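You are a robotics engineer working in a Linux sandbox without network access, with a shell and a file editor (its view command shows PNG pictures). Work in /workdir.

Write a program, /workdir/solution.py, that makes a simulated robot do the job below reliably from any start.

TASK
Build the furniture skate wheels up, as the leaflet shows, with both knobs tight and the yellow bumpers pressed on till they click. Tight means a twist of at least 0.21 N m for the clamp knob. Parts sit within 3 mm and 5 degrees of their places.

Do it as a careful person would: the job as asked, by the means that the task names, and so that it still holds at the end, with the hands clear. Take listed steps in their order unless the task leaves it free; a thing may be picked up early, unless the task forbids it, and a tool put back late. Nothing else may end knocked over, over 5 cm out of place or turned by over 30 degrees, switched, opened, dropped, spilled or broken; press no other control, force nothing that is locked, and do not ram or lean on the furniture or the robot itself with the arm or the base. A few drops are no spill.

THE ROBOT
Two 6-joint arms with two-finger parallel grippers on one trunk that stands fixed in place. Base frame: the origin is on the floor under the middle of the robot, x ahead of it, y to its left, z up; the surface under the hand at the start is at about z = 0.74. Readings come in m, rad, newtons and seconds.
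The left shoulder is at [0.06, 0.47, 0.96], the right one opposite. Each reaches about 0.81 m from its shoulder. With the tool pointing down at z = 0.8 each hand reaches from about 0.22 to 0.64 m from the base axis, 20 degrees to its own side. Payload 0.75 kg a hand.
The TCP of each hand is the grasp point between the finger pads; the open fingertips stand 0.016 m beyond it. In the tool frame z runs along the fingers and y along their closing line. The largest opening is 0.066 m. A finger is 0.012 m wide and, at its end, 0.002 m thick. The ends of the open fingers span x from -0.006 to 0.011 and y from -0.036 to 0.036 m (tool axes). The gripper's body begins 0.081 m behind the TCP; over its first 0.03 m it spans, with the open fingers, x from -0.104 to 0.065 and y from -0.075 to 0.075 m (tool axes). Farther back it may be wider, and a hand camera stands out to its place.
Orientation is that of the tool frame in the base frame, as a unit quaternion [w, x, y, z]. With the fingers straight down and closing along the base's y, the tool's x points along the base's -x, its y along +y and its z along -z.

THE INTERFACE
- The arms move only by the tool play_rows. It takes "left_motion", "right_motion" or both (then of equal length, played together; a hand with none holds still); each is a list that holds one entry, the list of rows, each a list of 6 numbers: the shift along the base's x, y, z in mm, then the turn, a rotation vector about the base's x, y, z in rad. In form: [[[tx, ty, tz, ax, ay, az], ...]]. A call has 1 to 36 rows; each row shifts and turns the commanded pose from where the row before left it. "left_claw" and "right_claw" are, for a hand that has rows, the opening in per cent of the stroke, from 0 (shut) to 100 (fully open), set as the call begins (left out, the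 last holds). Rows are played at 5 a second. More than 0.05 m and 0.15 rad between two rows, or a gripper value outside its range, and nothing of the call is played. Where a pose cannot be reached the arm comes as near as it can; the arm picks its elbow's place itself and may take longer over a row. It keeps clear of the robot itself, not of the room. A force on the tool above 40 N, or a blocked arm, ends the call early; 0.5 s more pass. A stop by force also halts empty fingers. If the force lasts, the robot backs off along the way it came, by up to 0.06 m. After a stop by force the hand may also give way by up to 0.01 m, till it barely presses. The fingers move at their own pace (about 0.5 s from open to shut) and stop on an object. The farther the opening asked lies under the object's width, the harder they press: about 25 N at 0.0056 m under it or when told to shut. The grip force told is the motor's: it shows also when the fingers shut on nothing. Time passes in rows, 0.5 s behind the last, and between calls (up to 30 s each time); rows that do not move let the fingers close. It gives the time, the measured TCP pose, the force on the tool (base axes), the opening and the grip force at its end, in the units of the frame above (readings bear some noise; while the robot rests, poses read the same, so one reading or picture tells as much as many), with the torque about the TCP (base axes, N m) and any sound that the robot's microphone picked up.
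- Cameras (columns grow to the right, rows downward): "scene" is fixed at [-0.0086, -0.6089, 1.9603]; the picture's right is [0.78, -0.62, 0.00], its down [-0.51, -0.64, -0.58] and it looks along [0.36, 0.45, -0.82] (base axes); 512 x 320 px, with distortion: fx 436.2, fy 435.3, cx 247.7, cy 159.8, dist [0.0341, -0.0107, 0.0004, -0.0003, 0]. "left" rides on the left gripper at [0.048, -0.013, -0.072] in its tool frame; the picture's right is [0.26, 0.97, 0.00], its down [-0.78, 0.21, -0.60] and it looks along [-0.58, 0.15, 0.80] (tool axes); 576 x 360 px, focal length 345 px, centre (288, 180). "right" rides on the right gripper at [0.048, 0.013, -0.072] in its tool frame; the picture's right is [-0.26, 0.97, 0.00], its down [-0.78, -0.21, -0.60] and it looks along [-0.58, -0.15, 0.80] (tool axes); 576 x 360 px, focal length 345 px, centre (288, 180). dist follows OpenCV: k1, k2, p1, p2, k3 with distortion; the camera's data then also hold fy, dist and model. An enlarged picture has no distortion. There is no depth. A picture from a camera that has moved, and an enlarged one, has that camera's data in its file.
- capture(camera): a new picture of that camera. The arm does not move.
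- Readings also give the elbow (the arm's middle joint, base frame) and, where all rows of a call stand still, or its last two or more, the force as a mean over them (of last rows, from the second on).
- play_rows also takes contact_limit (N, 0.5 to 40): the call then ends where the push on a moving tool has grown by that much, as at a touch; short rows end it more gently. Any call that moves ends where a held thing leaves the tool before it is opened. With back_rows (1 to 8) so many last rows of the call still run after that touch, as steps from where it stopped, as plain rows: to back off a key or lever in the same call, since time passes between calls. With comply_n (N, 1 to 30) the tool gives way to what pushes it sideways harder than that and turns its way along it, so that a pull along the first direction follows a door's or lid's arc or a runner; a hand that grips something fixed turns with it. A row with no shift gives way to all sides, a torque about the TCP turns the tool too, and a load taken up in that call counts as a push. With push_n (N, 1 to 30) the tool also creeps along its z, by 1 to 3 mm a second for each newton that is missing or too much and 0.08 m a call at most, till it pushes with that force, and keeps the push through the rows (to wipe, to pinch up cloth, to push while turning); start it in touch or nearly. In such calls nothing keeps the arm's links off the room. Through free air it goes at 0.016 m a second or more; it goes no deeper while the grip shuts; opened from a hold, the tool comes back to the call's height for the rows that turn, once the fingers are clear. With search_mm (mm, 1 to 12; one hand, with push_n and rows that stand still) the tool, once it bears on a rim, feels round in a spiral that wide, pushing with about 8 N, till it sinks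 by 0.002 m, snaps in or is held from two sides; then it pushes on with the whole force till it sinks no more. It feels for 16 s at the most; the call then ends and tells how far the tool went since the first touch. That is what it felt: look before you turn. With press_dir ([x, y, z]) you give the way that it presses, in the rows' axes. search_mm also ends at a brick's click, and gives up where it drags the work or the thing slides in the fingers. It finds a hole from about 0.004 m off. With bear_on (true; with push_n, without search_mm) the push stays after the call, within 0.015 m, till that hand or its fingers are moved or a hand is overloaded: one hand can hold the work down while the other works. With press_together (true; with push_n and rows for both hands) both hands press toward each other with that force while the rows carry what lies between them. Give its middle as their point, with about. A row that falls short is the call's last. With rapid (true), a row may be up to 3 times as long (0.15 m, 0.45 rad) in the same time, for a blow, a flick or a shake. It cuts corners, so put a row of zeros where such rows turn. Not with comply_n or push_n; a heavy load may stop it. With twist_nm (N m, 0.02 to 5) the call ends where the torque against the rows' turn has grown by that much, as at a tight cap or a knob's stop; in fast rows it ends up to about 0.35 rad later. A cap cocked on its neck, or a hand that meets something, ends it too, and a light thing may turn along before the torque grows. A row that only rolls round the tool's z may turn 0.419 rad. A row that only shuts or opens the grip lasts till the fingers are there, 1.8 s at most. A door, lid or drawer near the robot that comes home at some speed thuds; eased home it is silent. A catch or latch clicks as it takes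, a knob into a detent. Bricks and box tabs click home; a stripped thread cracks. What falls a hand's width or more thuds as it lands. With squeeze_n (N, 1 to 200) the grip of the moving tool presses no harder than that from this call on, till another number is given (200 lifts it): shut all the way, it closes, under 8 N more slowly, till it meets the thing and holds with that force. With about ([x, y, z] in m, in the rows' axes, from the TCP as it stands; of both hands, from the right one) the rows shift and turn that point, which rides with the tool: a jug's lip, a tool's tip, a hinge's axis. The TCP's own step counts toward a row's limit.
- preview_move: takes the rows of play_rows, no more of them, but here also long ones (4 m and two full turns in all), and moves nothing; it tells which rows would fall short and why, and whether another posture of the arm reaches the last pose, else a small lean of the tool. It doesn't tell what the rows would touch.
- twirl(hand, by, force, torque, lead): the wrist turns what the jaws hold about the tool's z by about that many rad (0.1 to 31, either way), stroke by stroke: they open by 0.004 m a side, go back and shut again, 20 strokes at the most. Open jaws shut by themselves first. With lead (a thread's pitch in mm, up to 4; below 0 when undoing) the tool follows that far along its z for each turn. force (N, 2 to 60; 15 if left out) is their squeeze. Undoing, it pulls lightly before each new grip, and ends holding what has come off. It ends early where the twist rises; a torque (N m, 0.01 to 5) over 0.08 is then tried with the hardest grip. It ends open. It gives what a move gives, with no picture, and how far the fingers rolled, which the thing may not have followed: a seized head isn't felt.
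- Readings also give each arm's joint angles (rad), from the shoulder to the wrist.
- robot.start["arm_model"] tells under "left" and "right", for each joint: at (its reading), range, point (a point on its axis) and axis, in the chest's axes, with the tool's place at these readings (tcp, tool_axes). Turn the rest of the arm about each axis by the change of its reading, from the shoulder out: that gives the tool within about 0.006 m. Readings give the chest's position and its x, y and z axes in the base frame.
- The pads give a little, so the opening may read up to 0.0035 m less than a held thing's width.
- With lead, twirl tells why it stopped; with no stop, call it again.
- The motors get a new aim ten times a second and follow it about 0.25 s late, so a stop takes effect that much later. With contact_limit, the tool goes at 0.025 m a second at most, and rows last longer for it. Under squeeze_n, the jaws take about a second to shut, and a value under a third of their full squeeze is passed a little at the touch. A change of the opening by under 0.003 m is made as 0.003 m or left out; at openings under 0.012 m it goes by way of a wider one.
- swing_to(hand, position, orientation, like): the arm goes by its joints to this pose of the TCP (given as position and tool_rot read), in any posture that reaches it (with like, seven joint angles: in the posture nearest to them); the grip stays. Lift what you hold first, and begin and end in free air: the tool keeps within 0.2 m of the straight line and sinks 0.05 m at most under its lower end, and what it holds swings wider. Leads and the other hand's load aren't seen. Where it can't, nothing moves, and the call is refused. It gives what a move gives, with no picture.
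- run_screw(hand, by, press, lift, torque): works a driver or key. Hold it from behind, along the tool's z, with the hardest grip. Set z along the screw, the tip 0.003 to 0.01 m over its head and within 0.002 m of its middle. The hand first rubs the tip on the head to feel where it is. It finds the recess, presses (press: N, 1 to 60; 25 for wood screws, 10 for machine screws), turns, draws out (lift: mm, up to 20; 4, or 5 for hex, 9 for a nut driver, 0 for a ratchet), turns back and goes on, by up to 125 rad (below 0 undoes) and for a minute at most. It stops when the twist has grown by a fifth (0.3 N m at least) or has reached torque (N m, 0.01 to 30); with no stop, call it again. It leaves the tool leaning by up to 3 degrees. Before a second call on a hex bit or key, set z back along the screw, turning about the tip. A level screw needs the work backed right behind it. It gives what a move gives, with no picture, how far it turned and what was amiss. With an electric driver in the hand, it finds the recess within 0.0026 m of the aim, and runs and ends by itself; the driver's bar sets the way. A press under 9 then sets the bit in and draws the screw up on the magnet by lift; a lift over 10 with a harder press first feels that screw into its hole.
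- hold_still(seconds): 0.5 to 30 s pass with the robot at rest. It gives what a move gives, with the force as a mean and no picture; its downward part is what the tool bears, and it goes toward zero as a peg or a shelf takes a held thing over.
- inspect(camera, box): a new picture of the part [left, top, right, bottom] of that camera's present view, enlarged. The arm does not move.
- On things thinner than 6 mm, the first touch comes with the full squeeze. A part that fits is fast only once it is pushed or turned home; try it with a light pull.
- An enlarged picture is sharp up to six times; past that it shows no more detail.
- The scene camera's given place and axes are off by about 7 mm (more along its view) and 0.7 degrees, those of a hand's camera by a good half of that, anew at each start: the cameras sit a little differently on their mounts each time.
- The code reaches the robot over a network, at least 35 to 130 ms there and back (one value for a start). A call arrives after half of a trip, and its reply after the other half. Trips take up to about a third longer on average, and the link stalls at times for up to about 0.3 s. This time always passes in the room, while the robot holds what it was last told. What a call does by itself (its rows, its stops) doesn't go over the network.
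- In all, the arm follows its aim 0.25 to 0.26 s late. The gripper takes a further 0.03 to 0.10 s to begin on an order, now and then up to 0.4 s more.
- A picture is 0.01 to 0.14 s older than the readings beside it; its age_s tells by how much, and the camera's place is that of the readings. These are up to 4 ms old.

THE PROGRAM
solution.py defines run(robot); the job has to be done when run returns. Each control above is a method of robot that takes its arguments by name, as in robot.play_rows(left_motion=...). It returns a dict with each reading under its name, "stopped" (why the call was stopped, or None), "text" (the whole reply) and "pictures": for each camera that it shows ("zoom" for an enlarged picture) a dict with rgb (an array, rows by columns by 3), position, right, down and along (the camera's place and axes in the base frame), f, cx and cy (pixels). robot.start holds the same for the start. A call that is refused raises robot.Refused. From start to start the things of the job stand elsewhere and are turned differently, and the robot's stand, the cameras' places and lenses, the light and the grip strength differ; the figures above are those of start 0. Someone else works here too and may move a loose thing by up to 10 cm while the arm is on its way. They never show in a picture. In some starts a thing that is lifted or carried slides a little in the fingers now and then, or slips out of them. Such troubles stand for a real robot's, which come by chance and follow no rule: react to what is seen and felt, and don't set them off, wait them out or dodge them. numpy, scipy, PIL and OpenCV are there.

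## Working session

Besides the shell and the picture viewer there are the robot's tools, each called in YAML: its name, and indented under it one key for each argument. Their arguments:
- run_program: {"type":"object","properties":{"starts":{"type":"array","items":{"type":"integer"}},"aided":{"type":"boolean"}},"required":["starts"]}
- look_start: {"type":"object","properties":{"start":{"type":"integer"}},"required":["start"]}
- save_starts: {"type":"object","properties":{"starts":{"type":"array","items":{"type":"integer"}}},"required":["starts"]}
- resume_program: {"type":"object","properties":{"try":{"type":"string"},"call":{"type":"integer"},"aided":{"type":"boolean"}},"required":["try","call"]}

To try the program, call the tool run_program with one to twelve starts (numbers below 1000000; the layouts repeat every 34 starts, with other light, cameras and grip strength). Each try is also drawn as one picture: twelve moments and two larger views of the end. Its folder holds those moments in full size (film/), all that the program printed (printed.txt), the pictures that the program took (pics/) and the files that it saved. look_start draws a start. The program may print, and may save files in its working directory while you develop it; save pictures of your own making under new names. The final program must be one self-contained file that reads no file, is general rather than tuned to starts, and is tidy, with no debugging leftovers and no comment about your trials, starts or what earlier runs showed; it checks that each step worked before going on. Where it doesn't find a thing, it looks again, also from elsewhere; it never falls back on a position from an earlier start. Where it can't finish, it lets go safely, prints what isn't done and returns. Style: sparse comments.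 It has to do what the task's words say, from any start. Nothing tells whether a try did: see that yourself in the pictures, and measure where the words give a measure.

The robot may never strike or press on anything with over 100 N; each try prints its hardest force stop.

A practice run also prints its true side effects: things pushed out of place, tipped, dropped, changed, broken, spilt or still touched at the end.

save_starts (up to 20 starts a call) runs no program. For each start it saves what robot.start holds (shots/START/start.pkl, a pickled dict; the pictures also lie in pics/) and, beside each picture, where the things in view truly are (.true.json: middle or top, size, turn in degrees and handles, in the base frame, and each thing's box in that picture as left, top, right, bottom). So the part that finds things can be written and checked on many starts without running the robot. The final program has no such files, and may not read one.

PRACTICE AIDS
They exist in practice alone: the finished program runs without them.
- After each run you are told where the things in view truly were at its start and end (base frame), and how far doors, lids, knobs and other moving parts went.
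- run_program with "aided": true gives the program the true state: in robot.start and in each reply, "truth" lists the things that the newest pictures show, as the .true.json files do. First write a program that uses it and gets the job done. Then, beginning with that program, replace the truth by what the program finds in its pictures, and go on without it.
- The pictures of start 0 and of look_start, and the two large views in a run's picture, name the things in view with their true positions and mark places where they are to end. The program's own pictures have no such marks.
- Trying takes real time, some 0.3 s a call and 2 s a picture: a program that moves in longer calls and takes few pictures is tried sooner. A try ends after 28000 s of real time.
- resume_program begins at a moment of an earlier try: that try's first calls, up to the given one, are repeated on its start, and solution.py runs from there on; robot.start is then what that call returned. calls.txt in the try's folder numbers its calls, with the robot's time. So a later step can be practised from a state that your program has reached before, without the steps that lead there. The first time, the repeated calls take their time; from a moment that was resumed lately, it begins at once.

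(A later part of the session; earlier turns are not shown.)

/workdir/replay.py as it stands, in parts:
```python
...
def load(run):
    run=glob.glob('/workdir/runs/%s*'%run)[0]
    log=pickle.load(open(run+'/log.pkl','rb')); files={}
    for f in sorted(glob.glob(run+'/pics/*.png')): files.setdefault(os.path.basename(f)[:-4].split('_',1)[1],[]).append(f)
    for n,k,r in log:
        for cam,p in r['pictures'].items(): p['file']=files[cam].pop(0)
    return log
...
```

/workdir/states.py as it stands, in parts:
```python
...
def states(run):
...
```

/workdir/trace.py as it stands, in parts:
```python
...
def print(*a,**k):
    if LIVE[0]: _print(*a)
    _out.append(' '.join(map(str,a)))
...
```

```bash
cd /workdir; cat src/b_models.py src/c_vision.py; cat trace.py; cat t.py; cat states.py
```

```text
# ---------------------------------------------------------------- shapes

class Solid:
    """A convex piece of one material, with sample points along its edges."""

    def __init__(self, points, stuff, step=1.5 * MM, creases=False, traced=True, where=None, warp=None):
        hull = ConvexHull(points)
        _, first, face = np.unique(hull.equations.round(5), axis=0, return_index=True, return_inverse=True)
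        self.planes, self.corners = hull.equations[first], hull.points[hull.vertices]
        self.stuff, self.creases, self.traced = stuff, creases, traced
        self.middle = (self.corners.max(0) + self.corners.min(0)) / 2
        self.radius = np.linalg.norm(self.corners - self.middle, axis=1).max()
        self.bulky = hull.volume > 30 * MM ** 3
        face, samples, faces = face.ravel(), [], []
        for i, (tri, others) in enumerate(zip(hull.simplices, hull.neighbors)):
            for k, j in enumerate(others):
                if face[i] < face[j]:
                    a, b = hull.points[np.delete(tri, k)]
                    ends = np.linspace(a, b, max(1, round(np.linalg.norm(b - a) / step)) + 1)
                    samples.append(np.stack([ends[:-1], ends[1:]], 1))
                    faces += [(face[i], face[j])] * (len(ends) - 1)
        samples, faces = np.vstack(samples), np.array(faces)
        if where:
            keep = where(samples.mean(1))
            samples, faces = samples[keep], faces[keep]
        self.normals = self.planes[faces, :3]
        self.levels = self.planes[faces, 3]
        if warp:
            samples, self.corners = warp(samples), warp(self.corners)
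        self.points, self.along = samples.mean(1), samples[:, 1] - samples[:, 0]
        self.outward = unit(self.normals.sum(1))
        self.sharp = (self.normals[:, 0] * self.normals[:, 1]).sum(1) < 0.3

    def moved(self, T):
        other, R = copy.copy(self), T[:3, :3].T
        other.corners, other.points, other.middle = (apply(T, P) for P in (self.corners, self.points, self.middle))
        other.along, other.outward, other.normals = self.along @ R, self.outward @ R, self.normals @ R
        other.planes, other.levels = self.planes @ inv(T), self.levels - other.normals @ T[:3, 3]
        return other

    def blocks(self, eye, P):
        """Which of the sight lines from eye to the points P pass through this solid."""
        d = P - eye
        rate = d @ self.planes[:, :3].T
        t = -(self.planes[:, :3] @ eye + self.planes[:, 3]) / np.where(rate == 0, 1e-12, rate)
        enter = np.maximum(np.where(rate < 0, t, -np.inf).max(1), 0)
        return enter < np.minimum(np.where(rate >= 0, t, np.inf).min(1), 1)


def box(x, y, z):
    return grid(x, y, z) * MM


def lathe(profile, at=(0, 0), sides=32):
    """Points of an upright body of revolution from (radius, height) pairs in mm."""
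    a = np.arange(sides) * 2 * np.pi / sides
    grow = 1 + (np.pi / sides) ** 2 / 3
    return np.vstack([np.c_[at[0] + r * grow * np.cos(a), at[1] + r * grow * np.sin(a), 0 * a + z]
                      for r, z in profile]) * MM


def rounded(x, y, r, z):
    return np.vstack([lathe([(r, z[0]), (r, z[1])], at, 16) for at in grid((r - x, x - r), (r - y, y - r))])


def disc(at, r, z, stuff="", sides=16):
    return Solid(lathe([(r, z - 0.1), (r, z)], at, sides), stuff)


def post(at, r, neck, tip, top, sides):
    body = lathe([(r, 0), (r, neck), (tip, top - 0.1)], at, sides)
    return [Solid(body, "shade", where=lambda P: P[:, 2] < (top - 0.3) * MM), disc(at, tip, top, "steel", sides)]


def about_axle(profile, sides=40):
    return lathe(profile, sides=sides)[:, ::-1] + (0, 0, AXLE)


def lobed(P, depth=0.1):
    swell = 1 + depth * (1 + np.cos(6 * np.arctan2(P[..., 1:2], P[..., :1])))
    return np.concatenate([P[..., :2] * swell, P[..., 2:]], -1)


def fingers(width):
    """Both fingers in the tool's frame; only their ends are traced."""
    wedge = finger_wedge(16, -60) + (0, width / 2, 0)
    return [Solid(wedge * (1, s, 1), "dark", where=lambda P: P[:, 2] > -22 * MM) for s in (-1, 1)]


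# The deck's frame: origin in the middle of its top, x along its short side.
BOARD_Z, TABLE_Z = -21 * MM, -35 * MM
BOARD_HALF = np.array([154.5, 440]) * MM
STUDS = grid([0], (-85, 85))
CASTOR_SEATS = grid((-64, 64), (-85, 85))
HOLES = grid((-22, 22), (-20, 20))
PINS = (CASTOR_SEATS[:, None] + HOLES).reshape(-1, 2)
PEGS = grid((-87, 87), (-137, 137))
AXLE, CLEAR = 34 * MM, 72 * MM

JIG = [Solid(box((sx * a, sx * 110.85), (sy * b, sy * 160.7), (-21, -10.8)), "wood", 2 * MM,
             where=lambda P: (abs(P[:, :2]) > (0.11, 0.16)).any(1))
       for sx, sy in grid((-1, 1), (-1, 1)) for a, b in ((101, 121.5), (71.7, 151))]
BOARD = [Solid(box((-154.5, 154.5), (-440, 440), (-35, -21.1)), "wood", 50 * MM, traced=False),
         Solid(box((-150.6, 150.6), (-436, 436), (-21.1, -21)), "mat", 3 * MM)]
DECK = ([Solid(rounded(99.75, 149.7, 12, (-17.8, 0)), "wood", 2 * MM,
               where=lambda P: (abs(P[:, :2]) < (0.068, 0.118)).any(1))]
        + sum((post(at, 3, 4.9, 1.5, 8.1, 12) for at in PINS), [])
        + sum((post(at, 4.6, 10.2, 3.1, 12.5, 16) for at in PEGS), [])
        + sum((post(at, 3.85, 25.3, 3, 26.3, 16) for at in STUDS), []))
BENCH = DECK + BOARD + JIG

# A part's frame: origin in the middle of its underside, z up, x along the axle or the bar.
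CASTOR = ([Solid(about_axle([(22.4, -8.8), (24.1, -8.1), (24.85, -6.4), (24.85, 6.4), (24.1, 8.1), (22.4, 8.8)]), "red"),
           Solid(box((-30, 30), (-29, 29), (2, 2.1)), "")]
          + [disc(at, 3.35, 2.15) for at in HOLES]
          + [Solid(np.vstack([box((s * 11, s * 13.5), (-24, 24), [2]), box((s * 11, s * 13.5), (-11, 11), [43])]),
                   "", traced=False) for s in (-1, 1)]
          + [Solid(box((-29, 29), (-28, 28), (0, 1)), "", 50 * MM, traced=False)])
BAR = [Solid(box((-46, 46), (-16, 16), (0.2, 11.8)), "blue", creases=True), disc((0, 0), 4.6, 11.85)]
KNOB = [Solid(lathe([(13.2, 12.5), (13.2, 26)], sides=48), "black", creases=True, warp=lobed),
        Solid(lathe([(10.5, 0), (10.5, 12.5)]), "yellow")]
BUMPER = [Solid(lathe([(15.1, 0), (17.4, 2.3), (17.4, 16.8), (16.4, 19.1), (14.1, 20.1)]), "yellow")]

# What stands round the board: the leaflet, the wall, and odds and ends beyond both ends.
AROUND = [Solid(points, "", 1.0, traced=False) for points in (
    np.vstack([box((165, 300), (-180, 180), [-35]), box((260, 300), (-180, 180), [260])]),
    box((290, 330), (-900, 900), (-35, 500)),
    box((-300, 300), (540, 800), (-35, 20)), box((-300, 300), (-800, -540), (-35, 20)))]


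def surface(corners, step):
    """Points all over a box or wedge, given by its corners in the order of box()."""
    c = corners.reshape(2, 2, 2, 3)
    ticks = [np.linspace(0, 1, int(norm(np.diff(c, axis=k)).max() / step) + 2) for k in range(3)]
    u = grid(*ticks)
    u = u[((u == 0) | (u == 1)).any(1)]
    w = np.stack([1 - u, u], -1)
    return np.einsum("ni,nj,nk,ijkd->nd", w[:, 0], w[:, 1], w[:, 2], c)


def finger_wedge(far, near):
    """The corners of the part of a shut finger between two places along the tool's z."""
    end, root = box((-1.9, 8.1), (0, 1.8), [16]), box((-27.8, 24.2), (7.1, 33.8), [-60])
    return np.stack([end + (root - end) * (16 - z) / 76 for z in (far, near)], 1).reshape(-1, 3)


FINGER = np.vstack([surface(finger_wedge(16, -14), 6 * MM), surface(finger_wedge(-20, -62), 13 * MM)])
PALM = np.vstack([surface(box(*sides), 28 * MM) for sides in (
    ((-22, 22), (-75, 75), (-96, -72)), ((-30, 30), (-35, 35), (-230, -100)),
    ((42, 68), (-28, 28), (-95, -70)), ((-115, -60), (-25, 25), (-140, -100)))])


def gripper(width):
    finger = FINGER + (0, width / 2, 0)
    return np.vstack([finger, finger * (1, -1, 1), PALM])


# ---------------------------------------------------------------- pictures

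class View:
    """A picture, its camera's pose, and the solids known to stand in the way."""

    def __init__(self, shot, T=None, cast=(0, 0)):
        self.rgb = shot["rgb"].astype(np.float32)
        self.f, self.centre = shot["f"], np.array([shot["cx"], shot["cy"]]) - 0.5
        self.size = np.array(self.rgb.shape[1::-1])
        self.T = pose(shot["position"], np.c_[shot["right"], shot["down"], shot["along"]]) if T is None else T
        self.screens, self.pivot, self.cov = [], self.T[:3, 3], np.zeros((6, 6))
        r, g, b = np.log(cv2.GaussianBlur(self.rgb, (0, 0), 0.8) + 6).transpose(2, 0, 1)
        self.tints = np.dstack([r - g, b - g])
        r, b = r - cast[0], b - cast[1]
        green = cv2.GaussianBlur(g - (r + b) / 2, (0, 0), 1.5)
        yellow = ramp(g - b - 0.8 * (r - g), 0.45, 0.75) * ramp(r - g, -0.1, 0.05)
        red = ramp(r - g, 0.55, 0.85)
        blue = ramp(b - r, 0.25, 0.6)
        wood = ramp(r - b, 0.25, 0.6) * (1 - red) * (1 - yellow)
        plain = (1 - red) * (1 - yellow) * (1 - blue)
        dim = plain * (1 - wood) * ramp(g, 4.9, 4.5)
        self.maps = {"yellow": yellow, "red": red, "blue": blue, "wood": wood, "mat": dim,
                     "black": dim * ramp(green, 0.045, 0.005), "dark": plain * ramp(g, 4.7, 3.6),
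                     "steel": plain * ramp(r - b, 0.7, 0.2), "shade": -2.5 * g}

    def project(self, P):
        C = apply(inv(self.T), P)
        return self.centre + self.f * C[..., :2] / np.maximum(C[..., 2:], 1e-3)

    def holds(self, uv, rim=0):
        return ((uv >= rim) & (uv <= self.size - 1 - rim)).all(-1)

    def rays(self, uv):
        uv = np.asarray(uv, float)
        return np.concatenate([(uv - self.centre) / self.f, np.ones_like(uv[..., :1])], -1) @ self.T[:3, :3].T

    def on_level(self, uv, z):
        d = self.rays(uv)
        return self.T[:3, 3] + d * (z - self.T[2, 3]) / np.minimum(d[..., 2:], -1e-3)

    def hidden(self, P, bodies):
        out = np.zeros(len(P), bool)
        for solids, T in bodies:
            eye, Q = apply(inv(T), self.T[:3, 3]), apply(inv(T), P)
            to = np.array([s.middle for s in solids]) - eye
            near = (to ** 2).sum(1) - (unit(Q - eye) @ to.T) ** 2 < np.array([s.radius for s in solids]) ** 2
            for k in np.flatnonzero(near.any(0)):
                out[near[:, k]] |= solids[k].blocks(eye, Q[near[:, k]])
        return out

    def covered(self, bodies):
        """The pixels that some bodies take up."""
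        mask = np.zeros(self.size[::-1], np.uint8)
        for solids, T in bodies:
            for solid in solids:
                P = apply(T, solid.corners)
                if (apply(inv(self.T), P)[:, 2] > 0).any():
                    cv2.fillConvexPoly(mask, cv2.convexHull(self.project(P).astype(np.int32)), 1)
        return cv2.dilate(mask, np.ones((7, 7), np.uint8)) > 0

    def doubt_at(self, p):
        L = lever(p - self.pivot)
        return L @ self.cov @ L.T

    def outline(self, solids, T):
        """The visible contour samples of a body: points, picture normals, weights, materials."""
        eye, parts = apply(inv(T), self.T[:3, 3]), []
        for s in solids:
            if s.traced:
                front = s.normals @ eye + s.levels > 0
                rim = front[:, 0] != front[:, 1]
                use = rim | (front[:, 0] & s.sharp & s.creases)
                parts.append((s.points[use], s.along[use], s.outward[use], np.where(rim[use], s.stuff, "")))
        Q, along, outward, stuff = (np.concatenate(x) for x in zip(*parts))
        P = apply(T, Q)
        uv = self.project(P)
        tangent = self.project(apply(T, Q + along * 0.1)) - uv
        length = np.linalg.norm(tangent, axis=1) + 1e-9
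        normal = tangent[:, ::-1] * (1, -1) / length[:, None]
        lifted = apply(T, Q + outward * 0.15 * MM)
        normal *= np.where(((self.project(lifted) - uv) * normal).sum(1) < 0, -1, 1)[:, None]
        keep = self.holds(uv, 3) & (apply(inv(self.T), P)[:, 2] > 0.01)
        clear = lifted + unit(self.T[:3, 3] - P) * MM
        keep[keep] = ~self.hidden(clear[keep], [(solids, T)] + self.screens)
        return Q[keep], normal[keep], np.minimum(length[keep] * 10 / 4, 1), stuff[keep]

    def across(self, image, uv, normal, steps):
        side = normal[:, ::-1] * (1, -1)
        at = (uv[:, None] + steps[:, None] * normal[:, None]).astype(np.float32)
        return sum(cv2.remap(image, at + (k * side[:, None]).astype(np.float32), None, cv2.INTER_LINEAR,
                             borderMode=cv2.BORDER_REPLICATE) for k in (-1, 0, 1)) / 3

    def edges(self, uv, normal, stuff, reach):
        """How far out along its normal each sample's edge lies, and how clear that edge is."""
        pad = 6
        steps = np.arange(-2 * reach - pad, 2 * reach + pad + 1) / 2
        colour = self.across(self.rgb, uv, normal, steps)
        slope = ndimage.gaussian_filter1d(colour, 1.6, axis=1, order=1)
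        change = np.linalg.norm(slope, axis=2)
        tint = slope / (ndimage.gaussian_filter1d(colour, 1.6, axis=1) + 20)
        shade = tint.mean(2, keepdims=True)
        score = np.minimum(np.sqrt(shade[..., 0] ** 2 + 6 * ((tint - shade) ** 2).sum(2)) * 16, 1)
        for name in self.maps.keys() & set(stuff):
            use = stuff == name
            inside = self.across(self.maps[name], uv[use], normal[use], steps)
            glossy = 0.6 * score[use] if name == "black" else 0
            score[use] = np.maximum(-ndimage.gaussian_filter1d(inside, 2.6, axis=1, order=1) * 8, glossy)
        score = np.clip(score, 0, 1)[:, pad:-pad]
        best = (score * np.exp(-0.5 * (steps[pad:-pad] / reach) ** 2)).argmax(1)
        row = np.arange(len(uv))[:, None]
        near = best[:, None] + pad + np.arange(-3, 4)
        top = near[row[:, 0], change[row, near].argmax(1)]
        a, b, c = change[row, top[:, None] + (-1, 0, 1)].T
        offset = steps[top] + 0.25 * np.clip((a - c) / np.minimum(a - 2 * b + c, -1e-6), -1, 1)
        return offset, ramp(score[row[:, 0], best], 0.08, 0.4)


class Fit:
    """A body's pose, drawn from a guess onto its contours in one or more views.

    cov is the guess's covariance: shift and turn about centre, in the views' axes."""

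    def __init__(self, views, solids, guess, cov, centre=None, reaches=(14, 9, 5, 3, 2), start=np.zeros(6)):
        centre = guess[:3, 3] if centre is None else centre
        prior, x = inv(cov), start
        self.cov, self.share, self.count = cov, 0.0, 0.0
        for reach in reaches:
            T, found = twist(x, centre) @ guess, []
            for view in views:
                Q, normal, weight, stuff = view.outline(solids, T)
                if len(Q):
                    uv = view.project(apply(T, Q))
                    offset, clear = view.edges(uv, normal, stuff, reach)
                    found.append((view, Q, normal, weight, clear, (uv * normal).sum(1) + offset))
            if not found:
                break
            scale = max(0.7, reach / 3)
            for _ in range(4):
                T, H, g, good = twist(x, centre) @ guess, prior.copy(), -prior @ x, 0.0
                for view, Q, normal, weight, clear, seen in found:
                    P = apply(T, Q)
                    miss = seen - (view.project(P) * normal).sum(1)
                    C = apply(inv(view.T), P)
                    push = np.c_[normal, -(normal * C[:, :2]).sum(1) / C[:, 2]] * view.f / C[:, 2:]
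                    push = push @ view.T[:3, :3].T
                    J = np.c_[push, np.cross(P - centre - x[:3], push)]
                    w = weight * clear / (1 + (miss / (2 * scale)) ** 2) ** 2 / (2 * scale) ** 2
                    H += (J.T * w) @ J
                    g += (J.T * w) @ miss
                    good += (weight * clear)[abs(miss) < 1.3].sum()
                x = x + np.linalg.solve(H, g)
            self.cov, self.count = np.linalg.inv(H), good
            self.share = good / sum(f[3].sum() for f in found)
        self.x, self.T = x, twist(x, centre) @ guess

# ---- dev tracing
import pickle, traceback, time as _time
np.set_printoptions(precision=1, suppress=True, linewidth=200)
MAXPICS=400
_S=np.array([1000,1000,1000,1/DEG,1/DEG,1/DEG]); HOOK=[]; _R=[None]
def _f(v): return '['+' '.join('%.1f'%x for x in v)+']'
_out=[]; _print=print; LIVE=[False]
def print(*a,**k):
    if LIVE[0]: _print(*a)
    _out.append(' '.join(map(str,a)))
def note(what,*a):
    try: _note(what,*a)
    except Exception as e: print('note failed',what,repr(e))
    for h in HOOK: h(what,*a)
def _note(what,*a):
    t='%3d %5.1f '%(len(_R[0].log)-1,_R[0].time)
    if what=='look':
        arm,view,fit=a; print(t+'look',arm.side,'share %.2f n %.0f'%(fit.share,fit.count),'x',_f(fit.x*_S),'sd',_f(np.sqrt(np.diag(fit.cov))*_S))
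    elif what in('found','refit','held'):
        kind,view,fit=a
        if what!='found' or fit.score>0.45: print(t+'  '+what,kind.name,'sc %.2f n %.0f shown %.2f'%(fit.score,fit.count,fit.shown),'at',_f(fit.T[:3,3]*1000),'yaw %.0f lean %.1f'%(yaw_of(fit.T)/DEG,lean_of(fit.T)/DEG),'x',_f(fit.x*_S))
    elif what=='studied':
        kind,ss,fit=a; tr=[l[2] for l in _R[0].log if l[0]=='capture'][-1].get('truth',[])
        print(t+'STUDY',kind.name,len(ss),*(['rank %.2f n %.0f'%(fit.rank,fit.count),'at',_f(fit.T[:3,3]*1000),'yaw %.0f lean %.1f'%(yaw_of(fit.T)/DEG,lean_of(fit.T)/DEG),'afloat %.1f'%(kind.afloat(fit.T)*1000)] if fit else []),[(x['centre'],x['tilt']) for x in tr if x['name'].endswith(kind.name) and (x['tilt']>2 or x['centre'][2]>0.8)])
    elif what=='plan':
        kind,seat,(cost,arm,part,goal,first,last)=a
        d=lambda T:'lean %.0f q %s'%(np.arccos(-T[2,2])/DEG,(arm.joints(T)/DEG).round().astype(int))
        print(t+'PLAN',kind.name,_f(seat[:3,3]*1000),arm.side,'cost %.1f'%cost,'from',_f(part.T[:3,3]*1000),'STAGE '+_f(goal[:3,3]*1000) if goal is not seat else '',d(part.T@first),'->',d(goal@last))
    elif len(a)==2 and isinstance(a[0],Arm):
        arm,T=a; rep=[l[2] for l in _R[0].log if 'time' in l[2]][-1]; print(t+'  '+what,'miss',_f(gap(arm.tool(),T)*_S),'F',rep[arm.side+'_force'],'M',rep[arm.side+'_wrist_torque'],'w %.1f'%(arm.width*1000),'tq %.2f'%arm.torque)
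    elif what=='step': print(t+'  step',_f(a[0]*1000),'asked %.1f'%(a[1]*1000))
    elif what=='hover': print(t+'  part off',_f(a[0]*_S))
    else: print(t+'  '+what,*a)
class Recorder:
    def __init__(s,robot): s._r=robot; s.start=robot.start; s.Refused=robot.Refused; s.log=[('start',{},s._strip(robot.start))]; s.time=robot.start.get('time',0); _R[0]=s
    def _strip(s,r): return dict(r,pictures={k:{a:b for a,b in p.items() if a!='rgb'} for k,p in r.get('pictures',{}).items()})
    def __getattr__(s,name):
        def call(**k):
            if sum(l[0]=='capture' for l in s.log)>MAXPICS: raise RuntimeError('dev cap')
            r=getattr(s._r,name)(**k); s.log.append((name,k,s._strip(r))); s.time=r.get('time',s.time)
            odd=[l for l in r['text'].split('\n') if l and not l.startswith(('left_','right_','time','chest','left joints','right joints','taken','stops so far','stopped in')) and 'times; it' not in l]
            if odd or r['stopped']: print('%3d !'%(len(s.log)-1),(r['stopped'] or '')[:70],odd)
            return r
        return call
_run=run
def run(robot):
    rec=Recorder(robot); LIVE[0]=hasattr(type(robot),'replay')
    try: (globals().get('experiment') or _run)(rec)
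    except Exception: print(traceback.format_exc())
    finally:
        if not LIVE[0]:
            pickle.dump(rec.log,open('log.pkl','wb')); open('trace.txt','w').write('\n'.join(_out)+'\n')
            for l in [l for l in _out if l[:1].isalpha()][-6:]: _print(l[-200:])
        _print('calls %d pics %d time %.0f cpu %.0f'%(len(rec.log),sum(l[0]=='capture' for l in rec.log),rec.time,_time.process_time()))
from states import *
run,h,a,b=sys.argv[1],sys.argv[2],int(sys.argv[3]),int(sys.argv[4])
log=replay.load(run); last=None
for l in states(run)[h]:
    if a<=l[0]<=b and last is not None:
        k=log[l[0]][1]; r=log[l[0]][2]
        print(l[0],'s%d'%l[1],'n%2d'%len(k[h+'_motion'][0]),'w%.0f'%(l[5]*1000),'z%.0f'%(r[h+'_position'][2]*1000),'lagz %5.1f'%(l[6][2]*1000),'dq23 %4.0f %4.0f'%tuple((l[2]-last[2])[1:3]*1000),'lag23 %4.0f %4.0f'%tuple(l[3][1:3]*1000),'tau23 %4.1f %4.1f'%tuple(l[4][1:3]),'Fz',r[h+'_force'][2])
    last=l
from dev import *
import replay,sys
np.set_printoptions(precision=1,suppress=True,linewidth=200)
def states(run):
    log=replay.load(run); st=log[0][2]; out={h:[] for h in HANDS}
    ch={h:Chain(st['arm_model'][h],st['chest position']) for h in HANDS}
    cmd={h:pose(tool(st,h)[:3,3],np.diag([-1.,1,-1])) for h in HANDS}; seg={h:0 for h in HANDS}
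    for i,(n,k,r) in enumerate(log):
        if n!='play_rows': continue
        h='left' if 'left_motion' in k else 'right'; rows=np.array(k[h+'_motion'][0])/(1000,1000,1000,1,1,1)
        for row in rows: cmd[h]=nudged(cmd[h],row)
        if r['stopped']: cmd[h]=tool(r,h); seg[h]+=1; continue
        if 'push_n' in k or 'out of reach' in r['text']: seg[h]+=1; continue
        q=ch[h].joints(tool(r,h),0); W=np.r_[r[h+'_force'],r[h+'_wrist_torque']]
        out[h].append((i,seg[h],q,wrap(ch[h].joints(cmd[h],0)-q),-W@ch[h].jacobian(q),r[h+'_gripper_width'],gap(tool(r,h),cmd[h]),ch[h]))
    return out
if __name__=='__main__':
  for run in sys.argv[1:]:
    for h,L in states(run).items():
        # consecutive differences during knob strokes
        D=[(b[3]-a[3],b[4]-a[4],b[6]-a[6],a[2],a[7]) for a,b in zip(L,L[1:]) if a[1]==b[1] and b[0]-a[0]==1 and abs(a[2]-b[2])[:3].max()<.25 and (abs(a[5]-.046)<.0012 or abs(b[5]-.046)<.0012)]
        if len(D)<20: continue
        dq,dt=np.array([d[0] for d in D]),np.array([d[1] for d in D])
        K=np.array([np.median(dt[abs(dq[:,j])>.004,j]/dq[abs(dq[:,j])>.004,j]) for j in range(6)])
        res=np.array([(d[4].jacobian(d[3])@(d[0]-d[1]/STIFFNESS))[2] for d in D])*1000
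        free=np.array([l[4] for l in L if abs(l[5]-.046)<.0012])
        print(run,h,len(D),'K',K,'z resid rms %.1f vs raw %.1f'%(res.std(),np.std([d[2][2] for d in D])*1000),'tau2 pct',np.percentile(free[:,1],[3,50,97]),'tau3',np.percentile(free[:,2],[3,50,97]))
```

```bash
cd /workdir; grep -n -i "sweep\|knob:\|stroke\|eased\|twist" runs/021_start52/trace.txt 2>/dev/null | head -5; ls runs | tail -15; cat tt.sh; python3 t.py 021_start52 left 560 660 | head -110
```

```text
35: 25  50.0   eased miss [-0.4 0.1 1.1 -0.0 0.3 -0.0] F [-0.2, 0.7, 1.9] M [-0.02, -0.07, 0.05] w 66.0 tq 0.05
58: 48  78.4   eased miss [0.7 0.2 1.4 -0.0 -0.1 -0.3] F [1.1, 1.4, 2.2] M [-0.02, 0.23, -0.09] w 65.7 tq -0.06
76: 67 104.3   eased miss [0.2 0.7 0.1 0.6 0.1 0.3] F [-11.4, 2.7, 5.1] M [0.15, 0.16, 0.31] w 66.0 tq 0.21
204:184 305.1   eased miss [-0.4 0.8 0.2 -0.9 -0.6 0.1] F [-11.6, 5.5, 1.6] M [-0.17, -0.23, 0.06] w 65.6 tq 0.06
223:206 332.2   eased miss [-0.0 0.5 0.7 -0.1 0.7 0.6] F [-10.5, 4.4, 3.4] M [-0.12, -0.25, 0.12] w 49.8 tq 0.08
020_start48
020_start49
020_start50
020_start55
020_start63
021_start52
021_start54
021_start56
021_start58
021_start59
021_start62
021_start64
021_start65
021_start66
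021_start67
awk -v a=$2 -v b=$3 '($1+0>=a && $1+0<=b && $1~/^[0-9]/)||(p&&$1!~/^[0-9]/){print;p=1;next}{p=0}' runs/$1/trace.txt | grep -v "${5:-zzzz}" | cut -c1-${4:-170}; echo
560 s0 n10 w30 z816 lagz   2.9 dq23  -31   62 lag23   -7    9 tau23 -1.3 -3.7 Fz 2.1
561 s0 n 1 w46 z815 lagz   4.6 dq23    1    4 lag23   -8    4 tau23  1.2  0.7 Fz 2.0
562 s0 n10 w46 z822 lagz   4.9 dq23   24  -61 lag23   -5   -0 tau23 -2.4 -4.6 Fz 0.8
563 s0 n 2 w46 z818 lagz   4.6 dq23    9   -9 lag23  -11   12 tau23  0.5 -1.0 Fz 2.7
564 s0 n 2 w46 z816 lagz   6.7 dq23    4   -2 lag23  -16   14 tau23 -2.1 -4.5 Fz 1.5
565 s0 n 1 w30 z816 lagz   6.4 dq23   -2    3 lag23  -14   11 tau23 -0.4 -2.0 Fz 1.9
566 s0 n10 w30 z813 lagz   5.9 dq23  -35   72 lag23   -8    1 tau23 -1.8 -4.9 Fz 2.7
567 s0 n 1 w46 z813 lagz   5.7 dq23   11  -24 lag23  -20   25 tau23 -2.2 -4.7 Fz 1.3
568 s0 n10 w46 z820 lagz   6.9 dq23   25  -60 lag23  -18   19 tau23 -1.4 -3.3 Fz 1.5
569 s0 n 2 w46 z818 lagz   7.2 dq23   -4   13 lag23  -13    6 tau23  2.2  2.9 Fz 0.7
570 s0 n 1 w30 z817 lagz   7.9 dq23    1    0 lag23  -14    6 tau23 -0.3 -1.5 Fz 1.2
571 s0 n10 w30 z814 lagz   4.6 dq23  -24   47 lag23  -17   24 tau23 -2.4 -4.8 Fz 0.9
572 s0 n 1 w46 z815 lagz   4.2 dq23   -0    1 lag23  -17   23 tau23  2.1  2.0 Fz 2.4
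573 s0 n10 w46 z822 lagz   4.7 dq23    7  -26 lag23    3  -16 tau23 -2.2 -4.6 Fz 1.1
574 s0 n 2 w46 z821 lagz   1.4 dq23    2   -4 lag23    4   -8 tau23  0.3 -0.9 Fz 1.8
575 s0 n 2 w46 z816 lagz   3.2 dq23    2   12 lag23    5  -18 tau23 -0.5 -1.6 Fz 1.1
576 s0 n 1 w30 z816 lagz   3.3 dq23    2   -5 lag23    3  -13 tau23  1.7  0.6 Fz 3.4
577 s0 n10 w30 z813 lagz   5.5 dq23  -21   41 lag23   -9    6 tau23 -2.4 -4.8 Fz 0.8
578 s0 n 1 w46 z813 lagz   5.3 dq23    3   -6 lag23  -13   12 tau23 -0.6 -2.5 Fz 2.3
579 s0 n10 w46 z821 lagz   4.7 dq23   18  -50 lag23   -3   -3 tau23 -2.0 -4.5 Fz 1.5
580 s0 n 2 w46 z819 lagz   2.9 dq23   -2   10 lag23    2  -10 tau23  0.2 -1.4 Fz 2.2
581 s0 n 1 w30 z819 lagz   2.8 dq23   -0    1 lag23    2  -11 tau23 -1.4 -3.2 Fz 0.9
582 s0 n10 w30 z817 lagz   1.9 dq23  -23   46 lag23   -4    6 tau23  2.8  2.1 Fz 3.8
583 s0 n 1 w46 z816 lagz   2.2 dq23    2   -4 lag23   -7    9 tau23  1.8  0.3 Fz 4.0
584 s0 n10 w46 z820 lagz   5.5 dq23   29  -61 lag23   -9    5 tau23 -1.6 -4.1 Fz 2.0
585 s0 n 2 w46 z818 lagz   5.2 dq23   -3   13 lag23   -4   -6 tau23  2.6  2.6 Fz 2.3
586 s0 n 1 w30 z817 lagz   5.6 dq23    2   -3 lag23   -6   -3 tau23 -1.5 -3.6 Fz 1.4
587 s0 n10 w30 z815 lagz   3.7 dq23  -28   55 lag23   -7    6 tau23 -1.7 -4.0 Fz 1.6
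588 s0 n 1 w46 z814 lagz   3.9 dq23    2   -3 lag23   -9    9 tau23 -1.6 -3.6 Fz 1.2
589 s0 n10 w46 z821 lagz   4.9 dq23   16  -42 lag23    2  -14 tau23 -2.3 -4.7 Fz 1.2
590 s0 n 2 w46 z820 lagz   2.3 dq23    0    3 lag23    5  -14 tau23 -0.4 -2.4 Fz 2.2
591 s0 n 2 w46 z818 lagz   1.2 dq23    4   -4 lag23    3   -8 tau23 -0.1 -1.2 Fz 1.3
592 s0 n 1 w30 z815 lagz   4.8 dq23    9   -6 lag23   -5   -1 tau23 -2.2 -4.0 Fz 0.5
593 s0 n10 w30 z812 lagz   5.8 dq23  -31   61 lag23   -7   -2 tau23 -3.0 -4.8 Fz -0.4
594 s0 n 1 w46 z813 lagz   5.3 dq23    1   -5 lag23   -8    2 tau23 -2.9 -5.3 Fz 0.6
595 s0 n10 w46 z820 lagz   5.1 dq23   18  -49 lag23    1  -14 tau23 -2.6 -4.6 Fz 0.4
596 s0 n 2 w46 z818 lagz   4.1 dq23    9  -11 lag23   -4   -0 tau23 -2.3 -4.6 Fz 1.2
597 s0 n 1 w30 z816 lagz   5.9 dq23    1    4 lag23   -5   -4 tau23 -3.0 -4.9 Fz -0.3
598 s0 n10 w30 z814 lagz   4.4 dq23  -19   36 lag23  -16   22 tau23 -2.4 -4.5 Fz 0.6
599 s0 n 1 w46 z813 lagz   4.5 dq23    2   -4 lag23  -18   26 tau23 -0.2 -1.3 Fz 1.3
600 s0 n10 w46 z821 lagz   4.0 dq23    8  -30 lag23    1   -9 tau23 -2.2 -4.6 Fz 1.2
601 s0 n 2 w46 z820 lagz   0.8 dq23    1    3 lag23    4   -8 tau23 -0.0 -1.4 Fz 1.7
602 s0 n 2 w46 z815 lagz   2.4 dq23    2   11 lag23    5  -17 tau23  1.6  1.0 Fz 2.3
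603 s0 n 1 w30 z814 lagz   4.1 dq23    8  -13 lag23   -3   -4 tau23 -1.9 -4.6 Fz 2.1
604 s0 n10 w30 z811 lagz   7.2 dq23  -23   45 lag23  -14   11 tau23 -2.9 -5.5 Fz 1.0
605 s0 n 1 w46 z813 lagz   4.7 dq23   -1   -5 lag23  -13   15 tau23  0.4 -0.8 Fz 2.4
606 s0 n10 w46 z820 lagz   5.2 dq23    5  -21 lag23    9  -29 tau23 -2.2 -4.6 Fz 1.1
608 s0 n 2 w46 z818 lagz   4.1 dq23    2    3 lag23   10  -29 tau23 -1.4 -4.2 Fz 2.5
609 s0 n 1 w30 z818 lagz   3.9 dq23    8  -17 lag23    2  -12 tau23 -2.2 -4.8 Fz 1.6
611 s1 n 1 w46 z819 lagz  -1.6 dq23  -58  107 lag23   -3   12 tau23 -2.3 -4.3 Fz 0.1
612 s1 n 3 w46 z830 lagz  -4.4 dq23   58 -140 lag23    2   10 tau23 -2.7 -4.8 Fz 0.3
613 s1 n 2 w46 z827 lagz  -7.5 dq23    2    3 lag23    5   11 tau23  2.6  2.3 Fz 2.9
614 s1 n 2 w46 z822 lagz  -8.4 dq23    2    9 lag23    9    7 tau23  2.1  1.8 Fz 2.5
615 s1 n 2 w46 z813 lagz  -3.9 dq23   17   -5 lag23   -2   16 tau23 -2.4 -4.8 Fz 1.7
616 s1 n 1 w30 z813 lagz  -3.9 dq23    2   -3 lag23   -3   19 tau23 -1.1 -3.0 Fz 1.9
617 s1 n 1 w30 z812 lagz  26.2 dq23  -19   37 lag23  -52   29 tau23 -0.8  3.0 Fz -5.9
618 s1 n 1 w30 z812 lagz  26.1 dq23  -22   45 lag23  -48   20 tau23 -0.7  3.3 Fz -5.8
619 s1 n 1 w30 z812 lagz  26.1 dq23  -14   26 lag23  -49   25 tau23 -4.7 -0.8 Fz -9.1
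620 s1 n 1 w30 z812 lagz  26.2 dq23  -15   31 lag23  -47   19 tau23 -1.4  3.0 Fz -6.9
621 s1 n 1 w30 z811 lagz  26.5 dq23   -7   13 lag23  -51   27 tau23 -1.2  3.4 Fz -6.9
622 s1 n 1 w30 z811 lagz  26.7 dq23  -10   21 lag23  -49   22 tau23 -1.6  3.2 Fz -7.4
623 s1 n 1 w30 z811 lagz  26.7 dq23   -7   14 lag23  -48   20 tau23 -1.7  2.6 Fz -6.9
624 s1 n 1 w30 z811 lagz  26.7 dq23   -2    4 lag23  -50   25 tau23 -3.1  1.6 Fz -8.7
625 s1 n 1 w30 z810 lagz  26.7 dq23   -1    3 lag23  -51   26 tau23 -2.0  2.8 Fz -7.8
626 s1 n 1 w30 z810 lagz  26.8 dq23   -4   10 lag23  -47   17 tau23 -2.6  3.1 Fz -9.5
627 s1 n 1 w30 z810 lagz  26.9 dq23   -1    4 lag23  -45   10 tau23 -4.6  1.7 Fz -12.7
628 s1 n 1 w30 z810 lagz  26.0 dq23    2   -6 lag23  -44   11 tau23 -8.5 -4.1 Fz -14.1
629 s1 n 1 w30 z810 lagz  25.8 dq23   -1    1 lag23  -38   -1 tau23 -9.0 -4.9 Fz -14.3
630 s1 n 1 w30 z821 lagz  20.3 dq23    3  -41 lag23  -30    6 tau23 -10.1 -9.9 Fz -10.4
631 s1 n 1 w30 z819 lagz  -2.3 dq23    2    7 lag23    2    5 tau23  3.3  2.8 Fz 3.7
632 s1 n 1 w30 z819 lagz   3.7 dq23   10  -21 lag23    4  -17 tau23 -4.7 -6.4 Fz -2.4
633 s1 n 1 w30 z819 lagz   3.7 dq23   16  -31 lag23    2  -13 tau23 -4.5 -6.6 Fz -1.7
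634 s1 n 1 w30 z819 lagz   3.7 dq23   14  -27 lag23    5  -19 tau23 -5.5 -7.0 Fz -3.3
635 s1 n 1 w46 z823 lagz  -0.4 dq23    0  -12 lag23    4   -7 tau23 -2.2 -4.4 Fz 0.5
636 s1 n 5 w46 z864 lagz  21.9 dq23    7 -145 lag23  -62   56 tau23 -3.4 -1.3 Fz -6.1
639 s1 n10 w46 z866 lagz  -6.5 dq23   68 -143 lag23  -45  111 tau23  0.6 -0.8 Fz 2.6
641 s1 n 8 w46 z830 lagz  -5.5 dq23  -64  242 lag23   -5   27 tau23  1.8  2.4 Fz 1.3
642 s1 n 2 w46 z824 lagz  -3.8 dq23    8    7 lag23   -6   26 tau23 -2.0 -4.1 Fz 1.3
643 s1 n 1 w30 z824 lagz  -3.6 dq23   -1    4 lag23   -6   22 tau23  4.9  5.0 Fz 4.6
644 s1 n10 w30 z821 lagz  -2.4 dq23   18  -40 lag23  -21   50 tau23 -2.9 -5.0 Fz 0.3
645 s1 n 1 w46 z821 lagz  -2.4 dq23    2   -5 lag23  -23   55 tau23  0.9  0.0 Fz 2.3
646 s1 n10 w46 z830 lagz  -4.6 dq23   -5  -10 lag23   -1   18 tau23 -1.9 -3.9 Fz 0.7
647 s1 n 2 w46 z829 lagz  -7.9 dq23    3   -1 lag23    0   24 tau23  1.7  0.4 Fz 3.5
648 s1 n 2 w46 z826 lagz  -7.9 dq23    3    6 lag23    1   22 tau23  2.3  1.8 Fz 3.0
649 s1 n 1 w30 z824 lagz  -6.5 dq23   -1    6 lag23    2   16 tau23  4.8  4.5 Fz 5.0
650 s1 n 1 w30 z824 lagz  15.4 dq23   -4    6 lag23  -53   60 tau23  2.2  4.1 Fz -0.3
651 s1 n 1 w30 z823 lagz  15.6 dq23  -26   52 lag23  -45   43 tau23  1.4  5.0 Fz -3.1
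652 s1 n 1 w30 z823 lagz  15.7 dq23  -18   37 lag23  -42   35 tau23  0.4  5.0 Fz -5.3
653 s1 n 1 w46 z825 lagz  13.4 dq23   -6    5 lag23  -35   30 tau23  1.2  5.2 Fz -3.7
654 s1 n 5 w46 z862 lagz  18.3 dq23  -18  -89 lag23  -42   30 tau23 -3.5 -1.6 Fz -6.0
657 s1 n 3 w46 z862 lagz -10.0 dq23   72 -138 lag23  -26   82 tau23  2.9  1.9 Fz 4.4
659 s1 n 8 w46 z830 lagz  -8.8 dq23  -17  139 lag23   -6   40 tau23  1.2  0.4 Fz 2.5
660 s1 n 2 w46 z823 lagz  -5.8 dq23    4   19 lag23   -4   26 tau23  2.9  2.8 Fz 3.1
```

```bash
cd /workdir; cat > t3.py <<'E'
from states import *
for run in sys.argv[1:]:
    log=replay.load(run)
    for h,L in states(run).items():
        by={l[0]:l for l in L}
        rows=[]
        for l in L:
            i=l[0]; k=log[i][1]
            if k.get(h+'_claw')==0 and k.get('squeeze_n') in (12,200) and i-1 in by and abs(by[i-1][5]-.046)<.0015 and .022<l[5]<.035:
                j=i+1
                while h+'_claw' not in log[j][1]: j+=1
                z=[log[m][2][h+'_position'][2]*1000 for m in range(i,j) if h+'_position' in log[m][2]]
                F=[log[m][2][h+'_force'][2] for m in range(i+1,j) if h+'_force' in log[m][2]]
                lag=[by[m][6][2]*1000 for m in range(i+1,j) if m in by]
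                if F: rows.append((l[1],k['squeeze_n']==200,max(z[1:])-z[0],z[-1]-z[0],np.mean(F),(np.mean(lag) if lag else np.nan)-l[6][2]*1000,any(log[m][2]['stopped'] for m in range(i,j))))
        if not rows: continue
        R=np.array(rows,float); seg0=R[0,0]
        for name,sel in (('fast first',(R[:,1]==0)&(R[:,0]==seg0)),('fast later',(R[:,1]==0)&(R[:,0]>seg0)),('gentle',R[:,1]==1)):
            if sel.any(): print(run[-7:],h[0],'%-10s n%2d'%(name,sel.sum()),'rise max %5.1f'%R[sel,2].max(),'dz med %5.1f min %5.1f'%(np.median(R[sel,3]),R[sel,3].min()),'F med %5.1f min %5.1f max %5.1f'%(np.median(R[sel,4]),R[sel,4].min(),R[sel,4].max()),'dlag med %5.1f max %5.1f'%(np.nanmedian(R[sel,5]),np.nanmax(np.r_[R[sel,5],-99])),'stops',int(R[sel,6].sum()))
E
python3 t3.py 021_start52 021_start54 021_start56 021_start58 021_start59 021_start62 021_start64 021_start66 021_start67 020_start44 020_start49 020_start63 2>&1 | grep -v Warn | head -70
```

```text
start52 l fast first n37 rise max  -0.8 dz med  -2.5 min  -3.2 F med   1.0 min  -3.1 max   4.4 dlag med  -1.0 max   3.6 stops 1
start52 l fast later n25 rise max  -0.3 dz med  -1.7 min  -3.7 F med  -1.4 min  -3.3 max   4.7 dlag med   1.3 max   2.8 stops 15
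start52 l gentle     n18 rise max   8.7 dz med  -1.5 min  -2.1 F med  -2.9 min  -7.2 max  -1.2 dlag med  15.2 max  24.6 stops 0
start52 r fast first n12 rise max  -0.4 dz med  -0.9 min  -3.0 F med  -2.5 min  -5.1 max   0.4 dlag med   6.6 max  13.0 stops 1
start52 r gentle     n 1 rise max   5.6 dz med   5.0 min   5.0 F med -11.9 min -11.9 max -11.9 dlag med  21.2 max  21.2 stops 0
start54 l fast first n12 rise max   9.4 dz med   7.8 min   1.0 F med  -5.5 min  -7.8 max  -0.5 dlag med  10.7 max  13.0 stops 1
start54 l fast later n 6 rise max  13.4 dz med  10.4 min   6.7 F med  -7.8 min  -8.5 max  -6.3 dlag med  14.5 max  18.2 stops 0
start54 l gentle     n 2 rise max   8.9 dz med   6.0 min   5.0 F med  -9.6 min  -9.8 max  -9.4 dlag med  29.7 max  32.9 stops 0
start54 r fast first n19 rise max   0.5 dz med  -0.4 min  -1.0 F med  -3.3 min  -9.1 max   7.0 dlag med   6.6 max  11.1 stops 1
start54 r gentle     n 1 rise max   4.0 dz med   2.6 min   2.6 F med -10.7 min -10.7 max -10.7 dlag med  29.3 max  29.3 stops 0
start56 l fast first n36 rise max   3.5 dz med   3.0 min   1.3 F med   1.5 min  -1.6 max   8.5 dlag med  -4.2 max   1.4 stops 1
start56 l gentle     n 1 rise max   0.3 dz med   0.3 min   0.3 F med  -1.2 min  -1.2 max  -1.2 dlag med  21.9 max  21.9 stops 0
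start56 r fast first n57 rise max   2.5 dz med   1.5 min   0.2 F med   4.0 min  -0.2 max   7.1 dlag med  -2.3 max   1.6 stops 0
start56 r gentle     n 1 rise max   2.0 dz med   1.9 min   1.9 F med  -2.4 min  -2.4 max  -2.4 dlag med  14.5 max  14.5 stops 0
start58 l fast first n37 rise max   1.9 dz med   0.8 min  -0.4 F med   1.6 min  -2.1 max   9.1 dlag med  -0.8 max   1.8 stops 1
start58 l gentle     n 2 rise max   3.6 dz med   1.2 min  -0.1 F med  -1.8 min  -3.5 max  -0.1 dlag med  10.8 max  19.4 stops 0
start58 r fast first n13 rise max   0.1 dz med  -0.8 min  -1.1 F med   0.4 min  -3.8 max   1.0 dlag med  -2.8 max  14.2 stops 1
start58 r gentle     n 1 rise max  -0.1 dz med  -0.3 min  -0.3 F med   1.4 min   1.4 max   1.4 dlag med  -8.4 max  -8.4 stops 0
start59 l fast first n19 rise max  -2.6 dz med  -3.1 min  -4.0 F med   0.1 min  -0.5 max   3.8 dlag med  -1.0 max   2.1 stops 0
start59 l gentle     n 1 rise max   0.0 dz med  -0.8 min  -0.8 F med  -5.7 min  -5.7 max  -5.7 dlag med  15.8 max  15.8 stops 0
start59 r fast first n16 rise max   4.7 dz med   1.9 min   0.4 F med  -5.1 min  -9.1 max  -1.1 dlag med   8.0 max  11.0 stops 1
start59 r fast later n 7 rise max   8.0 dz med   2.7 min  -0.2 F med  -1.1 min  -6.3 max   0.7 dlag med  13.2 max  17.8 stops 4
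start59 r gentle     n 5 rise max   3.2 dz med   0.3 min   0.1 F med  -6.0 min  -6.9 max  -3.7 dlag med  27.7 max  28.5 stops 4
start62 l fast first n37 rise max   4.4 dz med   3.1 min   1.1 F med  -3.1 min  -7.5 max   1.9 dlag med   4.2 max   6.2 stops 1
start62 l gentle     n 2 rise max   4.8 dz med   2.5 min   0.2 F med  -6.8 min  -7.0 max  -6.6 dlag med  27.6 max  30.8 stops 0
start62 r fast first n57 rise max   3.2 dz med   2.5 min   2.1 F med   1.2 min  -3.0 max   9.4 dlag med  -1.6 max   2.6 stops 0
start62 r gentle     n 1 rise max   2.8 dz med   2.8 min   2.8 F med  -2.3 min  -2.3 max  -2.3 dlag med  17.3 max  17.3 stops 0
start64 l fast first n36 rise max   0.3 dz med  -0.5 min  -1.0 F med   1.2 min  -0.6 max   5.6 dlag med  -4.4 max   1.2 stops 1
start64 l gentle     n 1 rise max   0.5 dz med  -0.1 min  -0.1 F med  -5.7 min  -5.7 max  -5.7 dlag med  19.4 max  19.4 stops 0
start64 r fast first n55 rise max   3.8 dz med   3.0 min   2.8 F med   1.6 min  -0.9 max   4.9 dlag med  -3.8 max   1.0 stops 1
start64 r gentle     n 2 rise max   2.6 dz med   1.6 min   0.6 F med  -2.8 min  -3.1 max  -2.5 dlag med  21.3 max  22.4 stops 0
start66 l fast first n19 rise max   2.6 dz med   1.3 min   0.0 F med  -0.4 min  -3.9 max   1.9 dlag med  -1.3 max   1.5 stops 1
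start66 l gentle     n 1 rise max   0.2 dz med   0.2 min   0.2 F med  -4.9 min  -4.9 max  -4.9 dlag med  21.3 max  21.3 stops 0
start66 r fast first n18 rise max   1.9 dz med   1.2 min   1.0 F med   0.7 min  -3.3 max   3.3 dlag med  -3.6 max   1.4 stops 0
start66 r gentle     n 1 rise max   0.6 dz med   0.6 min   0.6 F med   3.9 min   3.9 max   3.9 dlag med   0.0 max   0.0 stops 0
start67 l fast first n16 rise max  -8.4 dz med  -8.7 min  -9.0 F med   2.8 min  -0.4 max   3.9 dlag med  -4.4 max   0.9 stops 0
start67 l gentle     n 1 rise max  -0.8 dz med  -3.9 min  -3.9 F med  -5.6 min  -5.6 max  -5.6 dlag med  23.7 max  23.7 stops 0
start67 r fast first n17 rise max   1.9 dz med   1.3 min   1.1 F med   1.4 min  -3.5 max   3.7 dlag med  -3.6 max   2.9 stops 0
start67 r gentle     n 1 rise max  -0.2 dz med  -0.4 min  -0.4 F med  -4.2 min  -4.2 max  -4.2 dlag med  14.4 max  14.4 stops 0
start44 l fast first n13 rise max   3.8 dz med   2.0 min  -1.0 F med  -7.0 min  -9.3 max   2.2 dlag med   2.7 max  14.8 stops 1
start44 l gentle     n 1 rise max   7.2 dz med   5.3 min   5.3 F med  -6.0 min  -6.0 max  -6.0 dlag med   6.6 max   6.6 stops 0
start44 r fast first n19 rise max   7.5 dz med   6.5 min   0.5 F med   1.5 min  -3.7 max   2.8 dlag med  -5.1 max   2.2 stops 1
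start44 r gentle     n 1 rise max   3.7 dz med   3.7 min   3.7 F med  -6.5 min  -6.5 max  -6.5 dlag med  23.0 max  23.0 stops 0
start49 l fast first n37 rise max   1.1 dz med   0.6 min   0.0 F med  -1.0 min  -6.1 max   3.6 dlag med   0.9 max   6.2 stops 1
start49 l gentle     n 1 rise max   7.6 dz med   7.6 min   7.6 F med  -8.9 min  -8.9 max  -8.9 dlag med  29.3 max  29.3 stops 0
start49 r fast first n66 rise max  -0.3 dz med  -1.0 min  -1.5 F med   0.8 min  -1.0 max   5.4 dlag med  -5.2 max  -3.8 stops 1
start49 r gentle     n 2 rise max   2.2 dz med  -1.3 min  -1.4 F med  -5.0 min  -6.3 max  -3.7 dlag med  22.9 max  24.3 stops 0
start63 l fast first n39 rise max   3.1 dz med   0.5 min   0.1 F med  -3.8 min  -8.6 max   0.9 dlag med   5.9 max  10.5 stops 1
start63 l gentle     n 1 rise max  -0.1 dz med  -0.1 min  -0.1 F med  -6.7 min  -6.7 max  -6.7 dlag med  27.7 max  27.7 stops 0
start63 r fast first n16 rise max  -0.5 dz med  -1.5 min  -1.9 F med   0.1 min  -0.6 max   1.9 dlag med  -2.9 max   0.9 stops 1
start63 r fast later n57 rise max   1.7 dz med  -1.3 min  -2.0 F med  -6.0 min  -9.0 max   2.3 dlag med  11.6 max  15.2 stops 3
start63 r gentle     n 5 rise max   0.8 dz med  -1.7 min  -1.8 F med  -4.6 min  -7.4 max  -3.3 dlag med  21.9 max  23.6 stops 0
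```

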